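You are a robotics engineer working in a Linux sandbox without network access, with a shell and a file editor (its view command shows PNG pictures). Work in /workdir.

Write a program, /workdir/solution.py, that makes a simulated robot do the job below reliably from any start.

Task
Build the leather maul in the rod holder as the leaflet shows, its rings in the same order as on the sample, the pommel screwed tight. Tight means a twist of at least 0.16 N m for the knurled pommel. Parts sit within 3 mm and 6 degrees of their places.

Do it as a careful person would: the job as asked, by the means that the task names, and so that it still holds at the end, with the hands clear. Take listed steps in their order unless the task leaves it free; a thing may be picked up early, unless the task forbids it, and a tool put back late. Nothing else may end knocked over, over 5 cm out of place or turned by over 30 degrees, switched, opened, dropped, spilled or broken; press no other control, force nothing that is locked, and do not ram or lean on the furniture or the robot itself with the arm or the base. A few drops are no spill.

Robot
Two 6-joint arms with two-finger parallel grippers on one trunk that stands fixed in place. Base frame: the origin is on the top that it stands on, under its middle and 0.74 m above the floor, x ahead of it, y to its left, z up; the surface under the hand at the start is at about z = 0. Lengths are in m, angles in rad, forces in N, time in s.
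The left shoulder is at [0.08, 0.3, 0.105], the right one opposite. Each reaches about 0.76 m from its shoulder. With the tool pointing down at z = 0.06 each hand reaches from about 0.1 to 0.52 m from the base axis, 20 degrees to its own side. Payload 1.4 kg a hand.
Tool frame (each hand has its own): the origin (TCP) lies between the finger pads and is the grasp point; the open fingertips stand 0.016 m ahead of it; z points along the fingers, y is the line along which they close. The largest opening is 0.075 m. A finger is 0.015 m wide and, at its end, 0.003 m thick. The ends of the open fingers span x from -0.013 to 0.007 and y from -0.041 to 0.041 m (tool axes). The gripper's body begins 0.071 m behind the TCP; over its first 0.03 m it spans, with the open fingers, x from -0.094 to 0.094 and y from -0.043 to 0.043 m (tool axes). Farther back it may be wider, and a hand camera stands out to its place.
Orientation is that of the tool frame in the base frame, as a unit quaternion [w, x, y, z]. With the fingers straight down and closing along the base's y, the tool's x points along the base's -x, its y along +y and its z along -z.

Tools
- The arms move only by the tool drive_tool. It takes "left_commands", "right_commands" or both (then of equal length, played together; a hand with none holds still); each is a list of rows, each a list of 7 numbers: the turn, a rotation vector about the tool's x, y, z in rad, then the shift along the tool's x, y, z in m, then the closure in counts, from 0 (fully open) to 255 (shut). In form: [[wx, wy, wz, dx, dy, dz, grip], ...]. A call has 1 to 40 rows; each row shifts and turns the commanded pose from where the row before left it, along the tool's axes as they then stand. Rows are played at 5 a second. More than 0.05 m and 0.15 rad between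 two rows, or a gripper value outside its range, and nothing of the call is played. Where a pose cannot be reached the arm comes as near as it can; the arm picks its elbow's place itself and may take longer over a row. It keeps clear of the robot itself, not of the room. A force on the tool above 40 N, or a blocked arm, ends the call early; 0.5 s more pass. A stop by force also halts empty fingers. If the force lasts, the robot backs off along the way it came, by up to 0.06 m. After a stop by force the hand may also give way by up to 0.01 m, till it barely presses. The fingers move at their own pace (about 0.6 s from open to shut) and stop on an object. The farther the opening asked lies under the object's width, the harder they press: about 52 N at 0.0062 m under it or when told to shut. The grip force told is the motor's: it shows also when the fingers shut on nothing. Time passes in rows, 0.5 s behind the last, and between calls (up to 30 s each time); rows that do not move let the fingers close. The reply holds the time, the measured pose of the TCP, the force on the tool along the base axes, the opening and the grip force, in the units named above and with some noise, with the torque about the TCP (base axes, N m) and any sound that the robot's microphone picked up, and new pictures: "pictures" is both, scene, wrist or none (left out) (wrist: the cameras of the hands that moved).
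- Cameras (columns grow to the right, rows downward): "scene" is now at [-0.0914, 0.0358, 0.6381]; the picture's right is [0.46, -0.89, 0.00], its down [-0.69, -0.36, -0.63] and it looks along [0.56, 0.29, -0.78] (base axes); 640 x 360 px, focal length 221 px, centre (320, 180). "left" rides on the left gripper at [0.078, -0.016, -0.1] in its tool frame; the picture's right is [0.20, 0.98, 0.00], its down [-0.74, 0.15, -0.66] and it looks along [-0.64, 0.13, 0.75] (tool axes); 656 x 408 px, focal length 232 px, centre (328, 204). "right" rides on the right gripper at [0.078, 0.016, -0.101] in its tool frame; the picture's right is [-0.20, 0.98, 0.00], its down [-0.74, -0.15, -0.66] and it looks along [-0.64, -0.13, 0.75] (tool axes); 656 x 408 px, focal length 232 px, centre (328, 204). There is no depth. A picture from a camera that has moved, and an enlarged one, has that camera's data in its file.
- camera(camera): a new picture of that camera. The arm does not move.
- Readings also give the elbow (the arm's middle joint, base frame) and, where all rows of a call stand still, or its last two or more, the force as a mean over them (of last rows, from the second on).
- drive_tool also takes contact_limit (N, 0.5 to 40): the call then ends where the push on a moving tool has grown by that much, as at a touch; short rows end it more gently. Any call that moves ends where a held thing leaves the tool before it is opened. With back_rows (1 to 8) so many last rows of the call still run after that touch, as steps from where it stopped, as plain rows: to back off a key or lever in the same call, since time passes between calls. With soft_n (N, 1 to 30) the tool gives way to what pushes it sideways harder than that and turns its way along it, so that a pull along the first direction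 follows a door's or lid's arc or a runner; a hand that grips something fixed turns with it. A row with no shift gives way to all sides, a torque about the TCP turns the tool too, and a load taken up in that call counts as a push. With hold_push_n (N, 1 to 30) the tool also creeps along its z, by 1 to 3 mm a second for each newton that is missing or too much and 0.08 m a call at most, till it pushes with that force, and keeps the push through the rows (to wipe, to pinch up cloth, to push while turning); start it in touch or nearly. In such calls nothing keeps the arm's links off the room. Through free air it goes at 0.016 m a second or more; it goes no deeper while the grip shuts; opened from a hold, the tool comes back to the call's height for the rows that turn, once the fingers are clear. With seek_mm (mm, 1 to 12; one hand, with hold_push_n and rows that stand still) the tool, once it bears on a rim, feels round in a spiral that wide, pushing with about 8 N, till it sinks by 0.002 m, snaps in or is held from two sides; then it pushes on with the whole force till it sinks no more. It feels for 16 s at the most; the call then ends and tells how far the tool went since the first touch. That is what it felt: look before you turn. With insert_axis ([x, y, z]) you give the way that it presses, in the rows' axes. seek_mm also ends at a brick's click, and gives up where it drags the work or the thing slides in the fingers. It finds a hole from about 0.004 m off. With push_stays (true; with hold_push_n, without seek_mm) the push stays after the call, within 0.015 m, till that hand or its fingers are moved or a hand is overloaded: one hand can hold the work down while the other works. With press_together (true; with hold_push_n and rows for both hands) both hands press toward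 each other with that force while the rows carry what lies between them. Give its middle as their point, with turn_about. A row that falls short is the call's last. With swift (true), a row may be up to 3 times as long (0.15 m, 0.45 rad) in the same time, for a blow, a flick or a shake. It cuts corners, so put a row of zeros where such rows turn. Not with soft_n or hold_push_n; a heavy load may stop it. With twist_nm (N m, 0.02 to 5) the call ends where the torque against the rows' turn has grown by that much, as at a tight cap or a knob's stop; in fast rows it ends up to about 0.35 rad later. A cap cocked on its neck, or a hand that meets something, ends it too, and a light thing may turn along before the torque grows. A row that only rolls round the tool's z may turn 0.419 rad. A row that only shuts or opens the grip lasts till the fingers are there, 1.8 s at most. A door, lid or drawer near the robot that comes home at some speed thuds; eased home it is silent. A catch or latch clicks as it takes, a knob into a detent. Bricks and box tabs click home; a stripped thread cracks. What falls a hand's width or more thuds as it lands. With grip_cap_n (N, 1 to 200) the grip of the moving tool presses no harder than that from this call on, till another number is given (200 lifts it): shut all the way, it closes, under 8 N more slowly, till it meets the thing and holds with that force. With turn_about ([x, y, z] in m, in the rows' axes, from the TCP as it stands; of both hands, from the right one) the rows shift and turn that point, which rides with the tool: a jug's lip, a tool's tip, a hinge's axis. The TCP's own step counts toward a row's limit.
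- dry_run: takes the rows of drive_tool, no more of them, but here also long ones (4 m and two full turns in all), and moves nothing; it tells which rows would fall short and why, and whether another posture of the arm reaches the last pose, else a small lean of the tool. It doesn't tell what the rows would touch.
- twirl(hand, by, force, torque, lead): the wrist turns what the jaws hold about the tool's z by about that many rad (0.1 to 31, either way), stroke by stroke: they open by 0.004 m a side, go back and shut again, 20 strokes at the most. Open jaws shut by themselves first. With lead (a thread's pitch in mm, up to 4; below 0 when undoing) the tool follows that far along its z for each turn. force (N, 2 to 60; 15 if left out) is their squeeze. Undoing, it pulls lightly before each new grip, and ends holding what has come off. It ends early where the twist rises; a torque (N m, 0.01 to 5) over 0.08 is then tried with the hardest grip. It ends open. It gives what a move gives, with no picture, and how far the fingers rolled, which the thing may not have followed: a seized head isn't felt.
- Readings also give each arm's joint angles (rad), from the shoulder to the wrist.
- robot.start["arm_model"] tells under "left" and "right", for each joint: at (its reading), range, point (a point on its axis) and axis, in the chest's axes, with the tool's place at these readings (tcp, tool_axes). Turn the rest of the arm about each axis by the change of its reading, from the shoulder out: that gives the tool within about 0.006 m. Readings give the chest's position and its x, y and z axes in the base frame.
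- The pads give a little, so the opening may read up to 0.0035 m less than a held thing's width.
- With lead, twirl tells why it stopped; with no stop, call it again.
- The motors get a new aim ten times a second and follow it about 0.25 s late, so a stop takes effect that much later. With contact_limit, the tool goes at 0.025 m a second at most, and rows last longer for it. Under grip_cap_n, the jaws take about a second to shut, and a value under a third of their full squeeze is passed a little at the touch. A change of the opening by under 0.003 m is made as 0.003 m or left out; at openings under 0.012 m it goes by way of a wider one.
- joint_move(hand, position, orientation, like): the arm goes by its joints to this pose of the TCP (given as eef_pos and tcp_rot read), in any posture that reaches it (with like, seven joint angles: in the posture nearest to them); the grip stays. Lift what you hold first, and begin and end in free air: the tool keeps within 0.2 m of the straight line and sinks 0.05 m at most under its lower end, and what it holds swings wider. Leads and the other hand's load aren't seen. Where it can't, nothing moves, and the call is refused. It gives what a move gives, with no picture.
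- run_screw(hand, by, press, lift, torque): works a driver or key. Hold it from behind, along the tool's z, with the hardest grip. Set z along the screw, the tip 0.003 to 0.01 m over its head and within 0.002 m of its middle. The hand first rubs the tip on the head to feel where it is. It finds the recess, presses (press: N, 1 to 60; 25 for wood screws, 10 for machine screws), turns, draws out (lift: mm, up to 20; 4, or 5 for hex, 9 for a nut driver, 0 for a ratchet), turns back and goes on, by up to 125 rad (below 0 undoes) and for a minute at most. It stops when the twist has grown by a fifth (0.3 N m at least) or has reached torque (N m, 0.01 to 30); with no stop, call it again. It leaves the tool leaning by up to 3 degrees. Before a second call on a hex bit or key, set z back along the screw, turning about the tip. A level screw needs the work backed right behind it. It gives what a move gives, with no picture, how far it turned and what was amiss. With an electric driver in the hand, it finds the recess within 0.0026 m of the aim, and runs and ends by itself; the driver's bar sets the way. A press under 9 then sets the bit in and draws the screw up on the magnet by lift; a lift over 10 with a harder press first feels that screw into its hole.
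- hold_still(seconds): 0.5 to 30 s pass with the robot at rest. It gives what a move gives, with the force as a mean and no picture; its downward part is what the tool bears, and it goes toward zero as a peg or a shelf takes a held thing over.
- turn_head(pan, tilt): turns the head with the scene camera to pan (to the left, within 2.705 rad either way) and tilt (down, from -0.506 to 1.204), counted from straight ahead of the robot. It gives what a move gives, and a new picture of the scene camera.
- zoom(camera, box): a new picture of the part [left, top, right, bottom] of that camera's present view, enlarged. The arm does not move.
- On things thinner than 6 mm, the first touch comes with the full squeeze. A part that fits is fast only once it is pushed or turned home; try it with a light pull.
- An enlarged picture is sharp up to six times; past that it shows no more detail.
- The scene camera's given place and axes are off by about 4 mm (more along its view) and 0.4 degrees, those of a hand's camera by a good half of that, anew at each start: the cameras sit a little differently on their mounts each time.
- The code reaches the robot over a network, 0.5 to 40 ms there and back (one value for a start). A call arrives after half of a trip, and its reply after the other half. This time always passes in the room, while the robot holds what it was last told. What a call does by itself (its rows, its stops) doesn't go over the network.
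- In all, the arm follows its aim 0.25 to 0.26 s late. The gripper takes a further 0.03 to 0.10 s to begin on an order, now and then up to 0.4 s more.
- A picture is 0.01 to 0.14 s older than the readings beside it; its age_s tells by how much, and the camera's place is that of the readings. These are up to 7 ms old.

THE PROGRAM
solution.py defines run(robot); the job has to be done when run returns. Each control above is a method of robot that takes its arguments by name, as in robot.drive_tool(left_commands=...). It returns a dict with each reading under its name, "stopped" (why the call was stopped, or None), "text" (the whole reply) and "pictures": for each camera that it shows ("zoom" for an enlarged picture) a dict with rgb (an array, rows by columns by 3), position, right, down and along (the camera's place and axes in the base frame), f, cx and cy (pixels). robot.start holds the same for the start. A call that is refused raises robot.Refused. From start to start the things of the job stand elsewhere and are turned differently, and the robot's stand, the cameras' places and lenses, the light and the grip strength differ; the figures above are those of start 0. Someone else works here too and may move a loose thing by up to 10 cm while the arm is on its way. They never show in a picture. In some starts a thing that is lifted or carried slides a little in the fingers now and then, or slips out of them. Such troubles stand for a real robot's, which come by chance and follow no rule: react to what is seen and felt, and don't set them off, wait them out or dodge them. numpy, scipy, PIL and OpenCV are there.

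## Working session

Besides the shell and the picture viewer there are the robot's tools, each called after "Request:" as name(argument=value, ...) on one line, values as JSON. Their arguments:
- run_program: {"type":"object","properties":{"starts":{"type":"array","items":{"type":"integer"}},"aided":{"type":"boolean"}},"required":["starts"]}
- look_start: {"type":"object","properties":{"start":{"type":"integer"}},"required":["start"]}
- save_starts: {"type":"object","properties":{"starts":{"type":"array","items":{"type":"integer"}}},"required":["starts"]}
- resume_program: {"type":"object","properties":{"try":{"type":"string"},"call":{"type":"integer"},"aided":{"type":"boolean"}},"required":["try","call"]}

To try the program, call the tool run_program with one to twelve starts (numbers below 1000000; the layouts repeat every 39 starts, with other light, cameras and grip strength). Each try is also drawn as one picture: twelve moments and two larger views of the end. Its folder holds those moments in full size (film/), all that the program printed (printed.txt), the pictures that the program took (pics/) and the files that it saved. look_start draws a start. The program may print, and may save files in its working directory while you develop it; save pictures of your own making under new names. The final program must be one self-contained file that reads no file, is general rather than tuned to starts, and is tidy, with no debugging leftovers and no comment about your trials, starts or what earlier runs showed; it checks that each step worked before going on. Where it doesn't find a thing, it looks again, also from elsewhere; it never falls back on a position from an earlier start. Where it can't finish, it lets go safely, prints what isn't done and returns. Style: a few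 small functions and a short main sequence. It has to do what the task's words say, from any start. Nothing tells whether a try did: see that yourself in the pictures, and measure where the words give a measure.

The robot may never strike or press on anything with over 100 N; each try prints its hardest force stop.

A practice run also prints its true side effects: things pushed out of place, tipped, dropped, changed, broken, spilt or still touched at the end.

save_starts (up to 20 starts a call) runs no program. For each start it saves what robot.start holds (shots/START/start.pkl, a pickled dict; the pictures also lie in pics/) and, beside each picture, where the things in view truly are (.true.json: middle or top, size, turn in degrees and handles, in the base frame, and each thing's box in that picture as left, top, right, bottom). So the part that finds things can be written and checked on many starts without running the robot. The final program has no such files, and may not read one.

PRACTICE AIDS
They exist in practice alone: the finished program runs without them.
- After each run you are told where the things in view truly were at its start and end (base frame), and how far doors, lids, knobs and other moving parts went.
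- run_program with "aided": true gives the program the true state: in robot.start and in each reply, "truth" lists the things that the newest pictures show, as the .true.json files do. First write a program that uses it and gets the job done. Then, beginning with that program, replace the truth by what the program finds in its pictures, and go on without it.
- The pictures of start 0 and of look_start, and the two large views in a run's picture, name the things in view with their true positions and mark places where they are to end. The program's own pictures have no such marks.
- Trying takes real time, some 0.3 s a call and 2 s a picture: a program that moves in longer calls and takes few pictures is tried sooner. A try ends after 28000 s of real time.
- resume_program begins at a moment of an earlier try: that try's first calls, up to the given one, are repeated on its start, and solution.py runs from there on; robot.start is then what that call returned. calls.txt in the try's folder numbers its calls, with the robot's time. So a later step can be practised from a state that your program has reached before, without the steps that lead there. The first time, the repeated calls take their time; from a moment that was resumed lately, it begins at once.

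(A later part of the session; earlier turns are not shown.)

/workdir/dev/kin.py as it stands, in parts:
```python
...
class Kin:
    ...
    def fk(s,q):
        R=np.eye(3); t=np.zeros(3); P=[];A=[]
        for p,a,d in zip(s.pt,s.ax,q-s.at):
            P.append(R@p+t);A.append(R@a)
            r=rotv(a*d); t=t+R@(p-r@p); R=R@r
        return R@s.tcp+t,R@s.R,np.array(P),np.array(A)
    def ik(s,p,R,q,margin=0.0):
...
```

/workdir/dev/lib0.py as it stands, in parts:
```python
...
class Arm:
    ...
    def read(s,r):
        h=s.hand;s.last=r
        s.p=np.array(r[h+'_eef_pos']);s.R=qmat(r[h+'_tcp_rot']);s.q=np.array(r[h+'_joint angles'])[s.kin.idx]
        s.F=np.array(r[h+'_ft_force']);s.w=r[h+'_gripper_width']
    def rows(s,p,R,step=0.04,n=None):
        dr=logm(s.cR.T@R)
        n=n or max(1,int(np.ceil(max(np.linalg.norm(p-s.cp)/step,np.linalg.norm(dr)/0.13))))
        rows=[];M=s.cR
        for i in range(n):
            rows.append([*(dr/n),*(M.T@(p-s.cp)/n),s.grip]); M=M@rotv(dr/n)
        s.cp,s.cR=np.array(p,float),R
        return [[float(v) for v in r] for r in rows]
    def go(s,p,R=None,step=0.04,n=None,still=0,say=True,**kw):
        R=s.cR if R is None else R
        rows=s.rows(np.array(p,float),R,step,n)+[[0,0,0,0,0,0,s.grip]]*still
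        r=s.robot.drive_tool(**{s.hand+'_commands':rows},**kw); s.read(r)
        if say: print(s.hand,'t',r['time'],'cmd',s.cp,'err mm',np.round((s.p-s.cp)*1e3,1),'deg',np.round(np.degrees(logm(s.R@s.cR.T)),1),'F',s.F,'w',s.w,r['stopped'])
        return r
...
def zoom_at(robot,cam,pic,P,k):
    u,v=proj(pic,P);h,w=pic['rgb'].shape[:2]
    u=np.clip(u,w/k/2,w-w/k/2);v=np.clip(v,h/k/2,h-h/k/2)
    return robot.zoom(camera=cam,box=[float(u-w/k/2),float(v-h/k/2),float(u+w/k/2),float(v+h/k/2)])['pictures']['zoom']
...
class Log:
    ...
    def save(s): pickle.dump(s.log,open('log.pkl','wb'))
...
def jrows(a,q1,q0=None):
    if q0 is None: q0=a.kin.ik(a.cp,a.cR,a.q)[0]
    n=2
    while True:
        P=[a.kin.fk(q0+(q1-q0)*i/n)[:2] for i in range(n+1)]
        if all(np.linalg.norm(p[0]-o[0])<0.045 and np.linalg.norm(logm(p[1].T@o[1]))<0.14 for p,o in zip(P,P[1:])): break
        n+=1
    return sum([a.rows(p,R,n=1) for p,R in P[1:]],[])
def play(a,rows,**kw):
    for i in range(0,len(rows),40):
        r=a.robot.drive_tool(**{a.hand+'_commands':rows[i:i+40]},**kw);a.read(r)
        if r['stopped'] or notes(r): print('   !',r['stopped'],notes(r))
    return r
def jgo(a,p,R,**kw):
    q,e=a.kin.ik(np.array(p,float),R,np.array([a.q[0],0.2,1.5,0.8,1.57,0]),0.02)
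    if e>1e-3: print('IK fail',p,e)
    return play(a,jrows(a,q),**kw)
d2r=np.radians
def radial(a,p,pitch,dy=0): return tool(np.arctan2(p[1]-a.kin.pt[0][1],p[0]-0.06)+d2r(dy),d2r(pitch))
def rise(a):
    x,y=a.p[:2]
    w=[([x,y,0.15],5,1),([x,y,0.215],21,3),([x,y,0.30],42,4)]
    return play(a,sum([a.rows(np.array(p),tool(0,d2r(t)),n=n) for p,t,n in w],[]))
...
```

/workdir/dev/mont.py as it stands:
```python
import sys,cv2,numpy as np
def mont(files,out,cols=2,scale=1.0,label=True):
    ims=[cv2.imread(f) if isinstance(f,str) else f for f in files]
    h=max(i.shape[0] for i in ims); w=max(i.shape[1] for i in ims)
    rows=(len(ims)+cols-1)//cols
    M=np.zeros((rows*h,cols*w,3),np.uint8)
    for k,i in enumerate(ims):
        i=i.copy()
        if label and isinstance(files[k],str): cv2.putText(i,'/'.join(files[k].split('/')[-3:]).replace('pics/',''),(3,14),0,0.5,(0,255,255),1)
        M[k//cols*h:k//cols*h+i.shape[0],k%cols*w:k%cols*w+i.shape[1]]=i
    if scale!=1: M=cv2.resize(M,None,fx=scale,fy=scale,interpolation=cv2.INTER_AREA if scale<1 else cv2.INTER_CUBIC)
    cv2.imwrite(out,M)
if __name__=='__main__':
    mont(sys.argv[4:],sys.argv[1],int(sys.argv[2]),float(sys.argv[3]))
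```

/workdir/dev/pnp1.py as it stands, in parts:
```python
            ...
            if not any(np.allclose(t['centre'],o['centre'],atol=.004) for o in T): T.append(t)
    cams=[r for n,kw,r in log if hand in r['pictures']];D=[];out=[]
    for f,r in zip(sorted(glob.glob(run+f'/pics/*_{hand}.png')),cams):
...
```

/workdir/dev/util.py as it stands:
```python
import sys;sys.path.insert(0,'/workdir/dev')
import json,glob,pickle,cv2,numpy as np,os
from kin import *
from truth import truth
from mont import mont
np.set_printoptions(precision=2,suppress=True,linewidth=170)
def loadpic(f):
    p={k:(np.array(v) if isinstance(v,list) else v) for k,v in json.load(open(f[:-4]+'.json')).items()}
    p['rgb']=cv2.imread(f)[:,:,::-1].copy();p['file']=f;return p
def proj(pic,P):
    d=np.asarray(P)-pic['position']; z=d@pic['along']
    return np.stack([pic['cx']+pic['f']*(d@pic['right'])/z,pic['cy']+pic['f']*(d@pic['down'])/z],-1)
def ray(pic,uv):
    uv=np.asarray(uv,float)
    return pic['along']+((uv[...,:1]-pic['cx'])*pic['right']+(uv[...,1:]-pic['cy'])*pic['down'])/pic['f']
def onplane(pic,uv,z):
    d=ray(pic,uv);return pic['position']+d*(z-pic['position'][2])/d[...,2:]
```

```bash
cd /workdir/dev; python3 - <<'E'
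s=open('pnp1.py').read()
s=s.replace("cams=[r for n,kw,r in log if hand in r['pictures']];","cams=[];last=None\n    for n,kw,r in log:\n        if hand+'_eef_pos' in r: last=r\n        if hand in r['pictures']: cams.append(last)\n    ")
open('pnp1.py','w').write(s)
E
python3 pnp1.py ../runs/008_start3 right; python3 -c "
import pickle
l=pickle.load(open('../runs/008_start3/log.pkl','rb'))
print([ (n,{k:v for k,v in r.items() if k!='truth'}) for n,kw,r in l if n=='camera'][0])"
```

```text
/000_right.png [ 0.31 -0.29  0.12] [0.01 0.08 0.   1.75 1.32 1.56 0.02] rot [ 1.89 -1.3   0.69] tool [-1.88 -1.29 -0.73] t [-4.18  2.03  4.24] 184 0.44
/006_right.png [ 0.3  -0.2   0.12] [ 0.39 -0.05  0.    1.86  1.16  1.57  0.01] rot [ 1.54 -0.2   0.76] tool [-1.47 -0.76 -0.52] t [-5.1  -0.23  3.47] 194 0.49
/008_right.png [ 0.29 -0.16  0.12] [ 0.55 -0.34  0.    2.19  0.73  1.57  0.01] rot [ 0.28 -0.16  1.24] tool [-0.8  -0.28 -0.96] t [-9.11 -2.26  2.24] 244 0.43
/010_right.png [ 0.24 -0.1   0.08] [ 0.81 -0.36  0.    2.35  0.57  1.56  0.01] rot [ 0.16 -0.33  1.36] tool [-0.63 -0.32 -1.22] t [-7.94 -2.26 -0.19] 250 0.46
/013_right.png [ 0.31 -0.05  0.15] [ 0.82  0.28  0.    1.38  1.29  1.48 -0.63] rot [ 1.15 -0.44  0.35] tool [ 0.24 -1.21 -0.37] t [-2.3  -0.58  0.9 ] 242 0.27
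/015_right.png [ 0.3  -0.2   0.15] [ 0.44 -0.15  0.    1.85  1.19  1.78  0.68] rot [1.48 0.23 1.52] tool [-1.78  0.6  -1.01] t [-8.23  4.7   2.65] 195 0.47
/018_right.png [ 0.4  -0.11  0.11] [0.52 0.08 0.   1.89 0.58 1.59 0.03] rot [ 0.36 -0.18  0.84] tool [-0.67 -0.33 -0.56] t [-6.51 -3.83  2.27] 111 0.3
/020_right.png [ 0.39 -0.06  0.08] [0.63 0.19 0.   1.86 0.51 1.58 0.01] rot [ 0.13 -0.04  1.2 ] tool [-0.72 -0.12 -0.97] t [-6.14 -4.87  0.54] 150 0.44
/022_right.png [0.25 0.01 0.11] [ 1.    0.18  0.    1.68  0.93  1.57 -0.  ] rot [ 0.47 -0.08  1.12] tool [-0.57 -0.45 -0.99] t [-5.09 -1.13 -2.  ] 174 0.36
/024_right.png [ 0.2 -0.1  0.1] [ 0.96 -0.25  0.    2.13  0.93  1.57 -0.01] rot [0.38 0.15 1.62] tool [-0.83 -0.23 -1.43] t [-6.43 -0.78  0.14] 238 0.47
/026_right.png [ 0.3  -0.1   0.27] [ 0.69 -0.13  0.    1.43  1.19  1.57 -0.01] rot [ 0.37 -0.81  1.74] tool [-0.86 -0.86 -1.52] t [-9.71  2.41  1.51] 195 0.26
/029_right.png [ 0.3  -0.2   0.12] [ 0.4  -0.05  0.    1.87  1.16  1.58  0.  ] rot [ 1.47 -0.35  1.26] tool [-1.41 -0.91 -1.03] t [-5.58  1.29  3.69] 196 0.5
('camera', {'stopped': None, 'text': 'taken', 'taken': '', 'pictures': {'right': {'position': array([ 0.2034, -0.2222,  0.2101]), 'right': array([-0.1745,  0.9842,  0.0328]), 'down': array([0.6266, 0.0854, 0.7746]), 'along': array([ 0.7595,  0.1557, -0.6316]), 'f': 231.8, 'cx': 328.0, 'cy': 204.0, 'age_s': 0.036}}})
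```

```bash
cd /workdir; cat > dev/e4.py <<'E'
def run(robot):
    robot=Log(robot)
    L=Arm(robot,'left')
    rise(L)
    p=[.31,.157,.27];jgo(L,p,radial(L,p,35))
    a=L
    def to(q): return a.rows(*a.kin.fk(q)[:2],n=1)
    play(a,to(a.q))
    for hold in (0,2):
      for j,amps in enumerate([[.4,.6,.8,1,1.3,1.6,2],[1,1.3,1.6,1.9,2.2,2.6,3],[1,1.3,1.6,1.9,2.2,2.6,3],[1,1.5,2,2.5,3,4,5],[.6,1,1.4,1.8,2.2,3,4],[.6,1,1.4,1.8,2.2,3,4]]):
        out=[];oth=0
        for amp in amps:
            for sg in (1,-1):
                q0=a.q.copy();p0=a.p.copy();t,M,P,A=a.kin.fk(q0);lev=np.cross(A[j],t-P[j])
                dq=np.zeros(6);dq[j]=d2r(amp)*sg
                play(a,to(q0+dq)+to(q0+dq)*0+[[0,0,0,0,0,0,0]]*hold+to(q0))
                m=np.degrees((a.p-p0)@lev/(lev@lev)) if j<5 else np.degrees(a.q-q0)[j]
                o=np.degrees(a.q-q0);o[j]=0;oth=max(oth,np.abs(o).max())
                out.append('%.1f:%.2f'%(amp*sg,m))
        print('hold',hold,'j',j,'lever %.3f'%np.linalg.norm(lev),' '.join(out),'others',round(oth,2))
    robot.save()
E
cat dev/kin.py dev/lib0.py dev/e4.py > solution.py
```

```text
(no output)
```

Request:
run_program(starts=[4,43])

```text
start 4: the program ran to its end; ended at 196 s after 171 calls; force stops 0; side effects: none; picture: runs/009_start4/film.png
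truly, at the start (base frame, m): rod holder middle [0.31, 0.157, 0.016], turned -90.0 degrees; maul rod middle [0.45, 0.535, 0.114], turned -118.0 degrees; rawhide disc middle [0.118, 0.422, 0.008], turned 148.0 degrees; rawhide disc middle [0.254, 0.302, 0.017], turned -90.0 degrees; rawhide disc middle [0.39, 0.674, 0.008], turned -56.0 degrees; rawhide disc middle [0.329, 0.347, 0.017], turned -90.0 degrees; brass collar middle [0.46, 0.449, 0.009], turned 60.0 degrees; leather ring middle [0.451, 0.031, 0.014], turned -2.0 degrees; leather ring middle [0.452, -0.068, 0.014], turned 75.0 degrees; leather ring middle [0.409, 0.107, 0.005], turned -102.0 degrees; leather ring middle [0.245, -0.104, 0.014], turned -7.0 degrees; leather ring middle [0.202, 0.086, 0.005], turned 172.0 degrees; leather ring middle [0.493, -0.153, 0.005], turned 138.0 degrees; leather ring middle [0.41, -0.265, 0.005], turned 54.0 degrees; leather ring middle [0.107, -0.026, 0.005], turned -17.0 degrees; leather ring middle [0.304, -0.121, 0.014], turned 149.0 degrees
truly, at the end (base frame, m): rod holder middle [0.31, 0.157, 0.016], turned -90.0 degrees; maul rod middle [0.45, 0.535, 0.114], turned -118.0 degrees; rawhide disc middle [0.213, 0.392, 0.015], turned -20.0 degrees; rawhide disc middle [0.254, 0.302, 0.017], turned -90.0 degrees; rawhide disc middle [0.39, 0.674, 0.008], turned -56.0 degrees; rawhide disc middle [0.329, 0.347, 0.017], turned -90.0 degrees; brass collar middle [0.46, 0.449, 0.009], turned 60.0 degrees; leather ring middle [0.451, 0.031, 0.014], turned -2.0 degrees; leather ring middle [0.452, -0.068, 0.014], turned 75.0 degrees; leather ring middle [0.409, 0.107, 0.005], turned -102.0 degrees; leather ring middle [0.245, -0.104, 0.014], turned -7.0 degrees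; leather ring middle [0.202, 0.086, 0.005], turned 172.0 degrees; leather ring middle [0.493, -0.153, 0.005], turned 138.0 degrees; leather ring middle [0.41, -0.265, 0.005], turned 54.0 degrees; leather ring middle [0.107, -0.026, 0.005], turned -17.0 degrees; leather ring middle [0.304, -0.121, 0.014], turned 149.0 degrees
hold 0 j 0 lever 0.295 0.4:0.10 -0.4:-0.03 0.6:0.05 -0.6:-0.12 0.8:-0.04 -0.8:-0.02 1.0:0.00 -1.0:-0.11 1.3:0.00 -1.3:-0.03 1.6:0.19 -1.6:-0.43 2.0:0.42 -2.0:-0.64 others 0.11
hold 0 j 1 lever 0.322 1.0:0.04 -1.0:-0.01 1.3:0.02 -1.3:-0.03 1.6:0.06 -1.6:-0.57 1.9:0.35 -1.9:-0.81 2.2:0.47 -2.2:-1.15 2.6:0.78 -2.6:-0.89 3.0:0.91 -3.0:-0.85 others 0.29
hold 0 j 2 lever 0.336 1.0:0.05 -1.0:0.00 1.3:0.48 -1.3:0.00 1.6:0.51 -1.6:0.01 1.9:0.60 -1.9:-0.02 2.2:0.74 -2.2:-0.09 2.6:1.20 -2.6:-0.48 3.0:1.43 -3.0:-0.49 others 0.11
hold 0 j 3 lever 0.244 1.0:0.22 -1.0:0.00 1.5:0.01 -1.5:-0.02 2.0:0.02 -2.0:-0.03 2.5:0.33 -2.5:-0.59 3.0:0.58 -3.0:-0.61 4.0:1.17 -4.0:-1.51 5.0:1.23 -5.0:-1.72 others 0.34
hold 0 j 4 lever 0.166 0.6:0.03 -0.6:-0.02 1.0:0.05 -1.0:-0.05 1.4:0.03 -1.4:-0.12 1.8:0.12 -1.8:-0.35 2.2:0.34 -2.2:-0.51 3.0:0.85 -3.0:-0.86 4.0:1.00 -4.0:-1.06 others 0.29
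hold 0 j 5 lever 0.044 0.6:0.00 -0.6:0.00 1.0:0.00 -1.0:0.00 1.4:0.11 -1.4:-0.11 1.8:0.11 -1.8:-0.23 2.2:0.34 -2.2:-0.52 3.0:0.80 -3.0:-0.92 4.0:1.03 -4.0:-0.92 others 0.11
hold 2 j 0 lever 0.286 0.4:0.03 -0.4:0.03 0.6:0.00 -0.6:0.00 0.8:0.13 -0.8:-0.07 1.0:0.01 -1.0:-0.24 1.3:0.34 -1.3:-0.49 1.6:0.44 -1.6:-0.65 2.0:0.31 -2.0:-0.65 others 0.11
hold 2 j 1 lever 0.306 1.0:0.04 -1.0:-0.85 1.3:0.27 -1.3:-0.83 1.6:0.65 -1.6:-1.04 1.9:0.62 -1.9:-0.70 2.2:0.65 -2.2:-0.91 2.6:0.69 -2.6:-0.86 3.0:0.19 -3.0:-0.77 others 0.11
hold 2 j 2 lever 0.339 1.0:0.55 -1.0:0.00 1.3:0.96 -1.3:-0.00 1.6:1.10 -1.6:0.01 1.9:1.81 -1.9:-0.26 2.2:1.54 -2.2:-0.62 2.6:1.61 -2.6:-0.64 3.0:1.90 -3.0:-0.58 others 0.11
hold 2 j 3 lever 0.244 1.0:0.02 -1.0:-0.28 1.5:0.42 -1.5:-0.30 2.0:0.73 -2.0:-0.97 2.5:1.13 -2.5:-1.13 3.0:1.22 -3.0:-1.54 4.0:1.50 -4.0:-1.51 5.0:1.86 -5.0:-1.45 others 0.11
hold 2 j 4 lever 0.166 0.6:0.02 -0.6:0.03 1.0:-0.25 -1.0:0.02 1.4:0.22 -1.4:-0.25 1.8:0.62 -1.8:-0.75 2.2:0.88 -2.2:-0.79 3.0:1.34 -3.0:-0.86 4.0:1.31 -4.0:-1.33 others 0.34
hold 2 j 5 lever 0.044 0.6:0.00 -0.6:0.00 1.0:0.17 -1.0:-0.29 1.4:0.17 -1.4:-0.57 1.8:0.80 -1.8:-0.80 2.2:1.09 -2.2:-0.97 3.0:1.20 -3.0:-1.20 4.0:1.26 -4.0:-1.49 others 0.4

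start 43: the program ran to its end; ended at 192 s after 171 calls; force stops 0; side effects: none; picture: runs/009_start43/film.png
truly, at the start (base frame, m): rod holder middle [0.31, 0.157, 0.016], turned -90.0 degrees; maul rod middle [0.45, 0.535, 0.114], turned -118.0 degrees; rawhide disc middle [0.118, 0.422, 0.008], turned 148.0 degrees; rawhide disc middle [0.254, 0.302, 0.017], turned -90.0 degrees; rawhide disc middle [0.39, 0.674, 0.008], turned -56.0 degrees; rawhide disc middle [0.329, 0.347, 0.017], turned -90.0 degrees; brass collar middle [0.46, 0.449, 0.009], turned 60.0 degrees; leather ring middle [0.451, 0.031, 0.014], turned -2.0 degrees; leather ring middle [0.452, -0.068, 0.014], turned 75.0 degrees; leather ring middle [0.409, 0.107, 0.005], turned -102.0 degrees; leather ring middle [0.245, -0.104, 0.014], turned -7.0 degrees; leather ring middle [0.202, 0.086, 0.005], turned 172.0 degrees; leather ring middle [0.493, -0.153, 0.005], turned 138.0 degrees; leather ring middle [0.41, -0.265, 0.005], turned 54.0 degrees; leather ring middle [0.107, -0.026, 0.005], turned -17.0 degrees; leather ring middle [0.304, -0.121, 0.014], turned 149.0 degrees
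truly, at the end (base frame, m): rod holder middle [0.31, 0.157, 0.016], turned -90.0 degrees; maul rod middle [0.45, 0.535, 0.114], turned -118.0 degrees; rawhide disc middle [0.213, 0.392, 0.015], turned -20.0 degrees; rawhide disc middle [0.254, 0.302, 0.017], turned -90.0 degrees; rawhide disc middle [0.39, 0.674, 0.008], turned -56.0 degrees; rawhide disc middle [0.329, 0.347, 0.017], turned -90.0 degrees; brass collar middle [0.46, 0.449, 0.009], turned 60.0 degrees; leather ring middle [0.451, 0.031, 0.014], turned -2.0 degrees; leather ring middle [0.452, -0.068, 0.014], turned 75.0 degrees; leather ring middle [0.409, 0.107, 0.005], turned -102.0 degrees; leather ring middle [0.245, -0.104, 0.014], turned -7.0 degrees; leather ring middle [0.202, 0.086, 0.005], turned 172.0 degrees; leather ring middle [0.493, -0.153, 0.005], turned 138.0 degrees; leather ring middle [0.41, -0.265, 0.005], turned 54.0 degrees; leather ring middle [0.107, -0.026, 0.005], turned -17.0 degrees; leather ring middle [0.304, -0.121, 0.014], turned 149.0 degrees
hold 0 j 0 lever 0.295 0.4:0.02 -0.4:-0.05 0.6:-0.04 -0.6:-0.09 0.8:-0.02 -0.8:-0.14 1.0:-0.03 -1.0:-0.07 1.3:-0.05 -1.3:-0.40 1.6:0.19 -1.6:-0.41 2.0:0.22 -2.0:-0.69 others 0.11
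hold 0 j 1 lever 0.321 1.0:0.02 -1.0:-0.01 1.3:0.10 -1.3:-0.01 1.6:0.41 -1.6:-0.05 1.9:0.56 -1.9:-0.50 2.2:0.97 -2.2:-0.66 2.6:1.09 -2.6:-0.73 3.0:1.15 -3.0:-0.76 others 0.11
hold 0 j 2 lever 0.336 1.0:0.03 -1.0:0.00 1.3:0.59 -1.3:-0.02 1.6:0.09 -1.6:-0.00 1.9:0.96 -1.9:0.00 2.2:0.92 -2.2:-0.24 2.6:0.92 -2.6:-0.80 3.0:0.82 -3.0:-0.75 others 0.11
hold 0 j 3 lever 0.244 1.0:-0.00 -1.0:-0.01 1.5:0.07 -1.5:-0.01 2.0:0.04 -2.0:-0.12 2.5:0.35 -2.5:-0.28 3.0:0.93 -3.0:-0.85 4.0:1.32 -4.0:-1.07 5.0:1.50 -5.0:-1.47 others 0.11
hold 0 j 4 lever 0.166 0.6:0.01 -0.6:-0.12 1.0:0.05 -1.0:-0.08 1.4:0.03 -1.4:-0.09 1.8:0.15 -1.8:-0.26 2.2:0.23 -2.2:-0.60 3.0:0.63 -3.0:-0.68 4.0:0.91 -4.0:-1.08 others 0.11
hold 0 j 5 lever 0.044 0.6:0.00 -0.6:-0.11 1.0:0.11 -1.0:-0.11 1.4:0.11 -1.4:-0.23 1.8:0.00 -1.8:-0.34 2.2:0.34 -2.2:-0.57 3.0:0.92 -3.0:-0.80 4.0:0.86 -4.0:-1.15 others 0.11
hold 2 j 0 lever 0.291 0.4:0.02 -0.4:0.03 0.6:0.04 -0.6:0.06 0.8:0.10 -0.8:-0.06 1.0:0.32 -1.0:0.04 1.3:0.59 -1.3:-0.39 1.6:0.64 -1.6:-0.56 2.0:0.69 -2.0:-0.40 others 0.17
hold 2 j 1 lever 0.307 1.0:0.04 -1.0:-0.07 1.3:0.39 -1.3:-0.48 1.6:0.39 -1.6:-0.65 1.9:0.87 -1.9:-1.15 2.2:0.77 -2.2:-1.04 2.6:0.91 -2.6:-0.59 3.0:1.11 -3.0:-0.69 others 0.11
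hold 2 j 2 lever 0.334 1.0:0.02 -1.0:-0.02 1.3:0.73 -1.3:-0.02 1.6:1.47 -1.6:-0.09 1.9:0.98 -1.9:-0.30 2.2:1.36 -2.2:-0.67 2.6:1.46 -2.6:-0.70 3.0:0.99 -3.0:-1.02 others 0.11
hold 2 j 3 lever 0.244 1.0:0.22 -1.0:0.01 1.5:0.35 -1.5:-0.13 2.0:0.83 -2.0:-0.56 2.5:1.46 -2.5:-1.07 3.0:1.45 -3.0:-1.52 4.0:1.43 -4.0:-1.38 5.0:1.85 -5.0:-1.53 others 0.23
hold 2 j 4 lever 0.166 0.6:0.28 -0.6:-0.17 1.0:0.03 -1.0:-0.05 1.4:-0.06 -1.4:-0.46 1.8:0.47 -1.8:-0.57 2.2:1.02 -2.2:-0.82 3.0:1.10 -3.0:-1.26 4.0:1.11 -4.0:-1.40 others 0.4
hold 2 j 5 lever 0.044 0.6:0.00 -0.6:0.00 1.0:0.40 -1.0:-0.17 1.4:0.69 -1.4:-0.34 1.8:1.03 -1.8:-0.69 2.2:0.97 -2.2:-0.92 3.0:1.20 -3.0:-1.09 4.0:1.43 -4.0:-1.20 others 0.29
```

```bash
cd /workdir; cat runs/009_start4/printed.txt | cut -c1-220
```

```text
hold 0 j 0 lever 0.295 0.4:0.10 -0.4:-0.03 0.6:0.05 -0.6:-0.12 0.8:-0.04 -0.8:-0.02 1.0:0.00 -1.0:-0.11 1.3:0.00 -1.3:-0.03 1.6:0.19 -1.6:-0.43 2.0:0.42 -2.0:-0.64 others 0.11
hold 0 j 1 lever 0.322 1.0:0.04 -1.0:-0.01 1.3:0.02 -1.3:-0.03 1.6:0.06 -1.6:-0.57 1.9:0.35 -1.9:-0.81 2.2:0.47 -2.2:-1.15 2.6:0.78 -2.6:-0.89 3.0:0.91 -3.0:-0.85 others 0.29
hold 0 j 2 lever 0.336 1.0:0.05 -1.0:0.00 1.3:0.48 -1.3:0.00 1.6:0.51 -1.6:0.01 1.9:0.60 -1.9:-0.02 2.2:0.74 -2.2:-0.09 2.6:1.20 -2.6:-0.48 3.0:1.43 -3.0:-0.49 others 0.11
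hold 0 j 3 lever 0.244 1.0:0.22 -1.0:0.00 1.5:0.01 -1.5:-0.02 2.0:0.02 -2.0:-0.03 2.5:0.33 -2.5:-0.59 3.0:0.58 -3.0:-0.61 4.0:1.17 -4.0:-1.51 5.0:1.23 -5.0:-1.72 others 0.34
hold 0 j 4 lever 0.166 0.6:0.03 -0.6:-0.02 1.0:0.05 -1.0:-0.05 1.4:0.03 -1.4:-0.12 1.8:0.12 -1.8:-0.35 2.2:0.34 -2.2:-0.51 3.0:0.85 -3.0:-0.86 4.0:1.00 -4.0:-1.06 others 0.29
hold 0 j 5 lever 0.044 0.6:0.00 -0.6:0.00 1.0:0.00 -1.0:0.00 1.4:0.11 -1.4:-0.11 1.8:0.11 -1.8:-0.23 2.2:0.34 -2.2:-0.52 3.0:0.80 -3.0:-0.92 4.0:1.03 -4.0:-0.92 others 0.11
hold 2 j 0 lever 0.286 0.4:0.03 -0.4:0.03 0.6:0.00 -0.6:0.00 0.8:0.13 -0.8:-0.07 1.0:0.01 -1.0:-0.24 1.3:0.34 -1.3:-0.49 1.6:0.44 -1.6:-0.65 2.0:0.31 -2.0:-0.65 others 0.11
hold 2 j 1 lever 0.306 1.0:0.04 -1.0:-0.85 1.3:0.27 -1.3:-0.83 1.6:0.65 -1.6:-1.04 1.9:0.62 -1.9:-0.70 2.2:0.65 -2.2:-0.91 2.6:0.69 -2.6:-0.86 3.0:0.19 -3.0:-0.77 others 0.11
hold 2 j 2 lever 0.339 1.0:0.55 -1.0:0.00 1.3:0.96 -1.3:-0.00 1.6:1.10 -1.6:0.01 1.9:1.81 -1.9:-0.26 2.2:1.54 -2.2:-0.62 2.6:1.61 -2.6:-0.64 3.0:1.90 -3.0:-0.58 others 0.11
hold 2 j 3 lever 0.244 1.0:0.02 -1.0:-0.28 1.5:0.42 -1.5:-0.30 2.0:0.73 -2.0:-0.97 2.5:1.13 -2.5:-1.13 3.0:1.22 -3.0:-1.54 4.0:1.50 -4.0:-1.51 5.0:1.86 -5.0:-1.45 others 0.11
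hold 2 j 4 lever 0.166 0.6:0.02 -0.6:0.03 1.0:-0.25 -1.0:0.02 1.4:0.22 -1.4:-0.25 1.8:0.62 -1.8:-0.75 2.2:0.88 -2.2:-0.79 3.0:1.34 -3.0:-0.86 4.0:1.31 -4.0:-1.33 others 0.34
hold 2 j 5 lever 0.044 0.6:0.00 -0.6:0.00 1.0:0.17 -1.0:-0.29 1.4:0.17 -1.4:-0.57 1.8:0.80 -1.8:-0.80 2.2:1.09 -2.2:-0.97 3.0:1.20 -3.0:-1.20 4.0:1.26 -4.0:-1.49 others 0.4
```

```bash
cd /workdir; cat >> dev/lib0.py <<'E'
def still(a,n=1): return [[0,0,0,0,0,0,a.grip]]*n
def qrow(a,q): return a.rows(*a.kin.fk(q)[:2],n=1)
BAND=d2r([.55,.9,1.1,1.7,.7,.7])
def reach(a,p,R,tries=3,tol=.002):
    """joint-wise: overshoot by the friction band, then relax"""
    qt=a.kin.ik(np.array(p,float),R,a.q)[0]
    for i in range(tries):
        e=qt-a.q
        if np.linalg.norm(a.p-p)<tol and np.abs(e).max()<.015: break
        play(a,jrows(a,qt+np.sign(e)*BAND*(np.abs(e)>BAND*.25))+still(a,1)+qrow(a,qt))
    return (a.p-p)*1e3
def grip(a,g,**kw):
    a.grip=g;return play(a,still(a,1),**kw)
def shot(robot,cam,P=None,k=1):
    pic=robot.camera(camera=cam)['pictures'][cam]
    return pic if P is None else zoom_at(robot,cam,pic,P,k)
def thing(T,n): return [t for t in T if t['name']==n]
E
cat > dev/e5.py <<'E'
def run(robot):
    robot=Log(robot)
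    L,R=Arm(robot,'left'),Arm(robot,'right')
    T=robot.start['truth'];H=np.array(thing(T,'rod holder')[0]['centre']);H[2]=.032
    rod=np.array(thing(T,'maul rod')[0]['centre'])
    rise(L);rise(R)
    g=rod*[1,1,0]+[0,0,.14];Rg=radial(L,g,60,-15);h=Rg[:,2]*[1,1,0];h/=np.linalg.norm(h)
    jgo(L,g-h*.08+[0,0,.1],Rg);jgo(L,g-h*.08,Rg);shot(robot,'left')
    L.go(g+h*.004,Rg);print(reach(L,g+h*.004,Rg));shot(robot,'left')
    r=grip(L,255);print(L.w,L.F)
    L.go(L.cp+[0,0,.07])
    p=H+[0,0,.16];Rp=radial(L,p,60,14)
    jgo(L,p+[0,0,.03],Rp);L.go(p);print(reach(L,p,Rp),L.F)
    shot(robot,'left')
    pic=robot.turn_head(pan=.3,tilt=.95)['pictures']['scene'];zoom_at(robot,'scene',pic,H+[0,0,.02],6)
    Rr=radial(R,H,40);h=Rr[:,2]*[1,1,0];h/=np.linalg.norm(h)
    jgo(R,H-h*.10+[0,0,.1],Rr);jgo(R,H-h*.10+[0,0,.025],Rr)
    pic=shot(robot,'right');zoom_at(robot,'right',pic,H+[0,0,.02],3);zoom_at(robot,'right',pic,H+[0,0,.24],6)
    print(L.cp.tolist(),L.cR.tolist(),R.cp.tolist(),R.cR.tolist(),thing(L.last['truth'],'maul rod'))
    robot.save()
E
cat dev/kin.py dev/lib0.py dev/e5.py > solution.py
```

```text
(no output)
```

Request:
run_program(starts=[4], aided=true)

```text
start 4: the program ran to its end; ended at 25 s after 23 calls; force stops 0; side effects: ml rod is still touched; picture: runs/010_start4/film.png
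truly, at the start (base frame, m): rod holder middle [0.31, 0.157, 0.016], turned -90.0 degrees; maul rod middle [0.45, 0.535, 0.114], turned -118.0 degrees; rawhide disc middle [0.118, 0.422, 0.008], turned 148.0 degrees; rawhide disc middle [0.254, 0.302, 0.017], turned -90.0 degrees; rawhide disc middle [0.39, 0.674, 0.008], turned -56.0 degrees; rawhide disc middle [0.329, 0.347, 0.017], turned -90.0 degrees; brass collar middle [0.46, 0.449, 0.009], turned 60.0 degrees; leather ring middle [0.451, 0.031, 0.014], turned -2.0 degrees; leather ring middle [0.452, -0.068, 0.014], turned 75.0 degrees; leather ring middle [0.409, 0.107, 0.005], turned -102.0 degrees; leather ring middle [0.245, -0.104, 0.014], turned -7.0 degrees; leather ring middle [0.202, 0.086, 0.005], turned 172.0 degrees; leather ring middle [0.493, -0.153, 0.005], turned 138.0 degrees; leather ring middle [0.41, -0.265, 0.005], turned 54.0 degrees; leather ring middle [0.107, -0.026, 0.005], turned -17.0 degrees; leather ring middle [0.304, -0.121, 0.014], turned 149.0 degrees
truly, at the end (base frame, m): rod holder middle [0.31, 0.157, 0.016], turned -90.0 degrees; maul rod middle [0.301, 0.159, 0.158], turned -151.0 degrees; rawhide disc middle [0.118, 0.422, 0.008], turned 148.0 degrees; rawhide disc middle [0.213, 0.392, 0.015], turned -21.0 degrees; rawhide disc middle [0.254, 0.302, 0.017], turned -90.0 degrees; rawhide disc middle [0.39, 0.674, 0.008], turned -56.0 degrees; rawhide disc middle [0.329, 0.347, 0.017], turned -90.0 degrees; leather ring middle [0.451, 0.031, 0.014], turned -2.0 degrees; leather ring middle [0.452, -0.068, 0.014], turned 75.0 degrees; leather ring middle [0.409, 0.107, 0.005], turned -102.0 degrees; leather ring middle [0.245, -0.104, 0.014], turned -7.0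 degrees; leather ring middle [0.202, 0.086, 0.005], turned 172.0 degrees; leather ring middle [0.493, -0.153, 0.005], turned 138.0 degrees; leather ring middle [0.107, -0.026, 0.005], turned -17.0 degrees; leather ring middle [0.304, -0.121, 0.014], turned 149.0 degrees; leather ring middle [0.283, -0.047, 0.014], turned 34.0 degrees
left t 8.4 cmd [0.4538 0.5361 0.14  ] err mm [-7.9 -5.8 -6.1] deg [-0.5  1.2 -0.9] F [-5.1 -2.6 -2.3] w 0.075 None
[-1.0432 -0.9088 -0.9   ]
0.0094 [-1.9 -1.8  0.3]
left t 12.2 cmd [0.4538 0.5361 0.21  ] err mm [  1.    0.4 -21.8] deg [-1.4  1.4  0.1] F [ 0.2 -0.6 -4.8] w 0.0094 None
left t 16.1 cmd [0.31  0.157 0.192] err mm [-11.7   7.5 -18.7] deg [ 3.9  4.9 -0.9] F [ 1.7 -1.   0.3] w 0.0094 None
[-5.6  2.4 -7.9] [ 1.3 -0.8  0.4]
[0.30999443431175455, 0.15700353898982364, 0.19200130256124415] [[-0.4812713234517639, 0.27118838377745, 0.8335674980031081], [0.13559555290884967, 0.9625262908113604, -0.23485524377426129], [-0.8660206459746389, -1.048212247342773e-06, -0.5000082406766616]] [0.26202048272601625, 0.06925500813453071, 0.05699519143836143] [[-0.3675171696827597, -0.87739636253295, 0.30839382776301], [-0.6721153669870833, 0.47976621704111944, 0.5639905233653053], [-0.6428001738084638, -2.984837148257853e-08, -0.7660339003933229]] [{'name': 'maul rod', 'centre': [0.301, 0.159, 0.159], 'size': [0.052, 0.052, 0.228], 'yaw': -151.0, 'tilt': 2, 'foot_top_z': [0.043, 0.274]}]
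```

```bash
cd /workdir; rm -f /tmp/m.png; python3 dev/mont.py /tmp/m.png 3 1 $(ls runs/010_start4/pics/*.png | grep -v /000_); cat runs/010_start4/calls.txt | tail -3
```

```text
21 24.9 s camera
22 25.0 s zoom
23 25.0 s zoom
```

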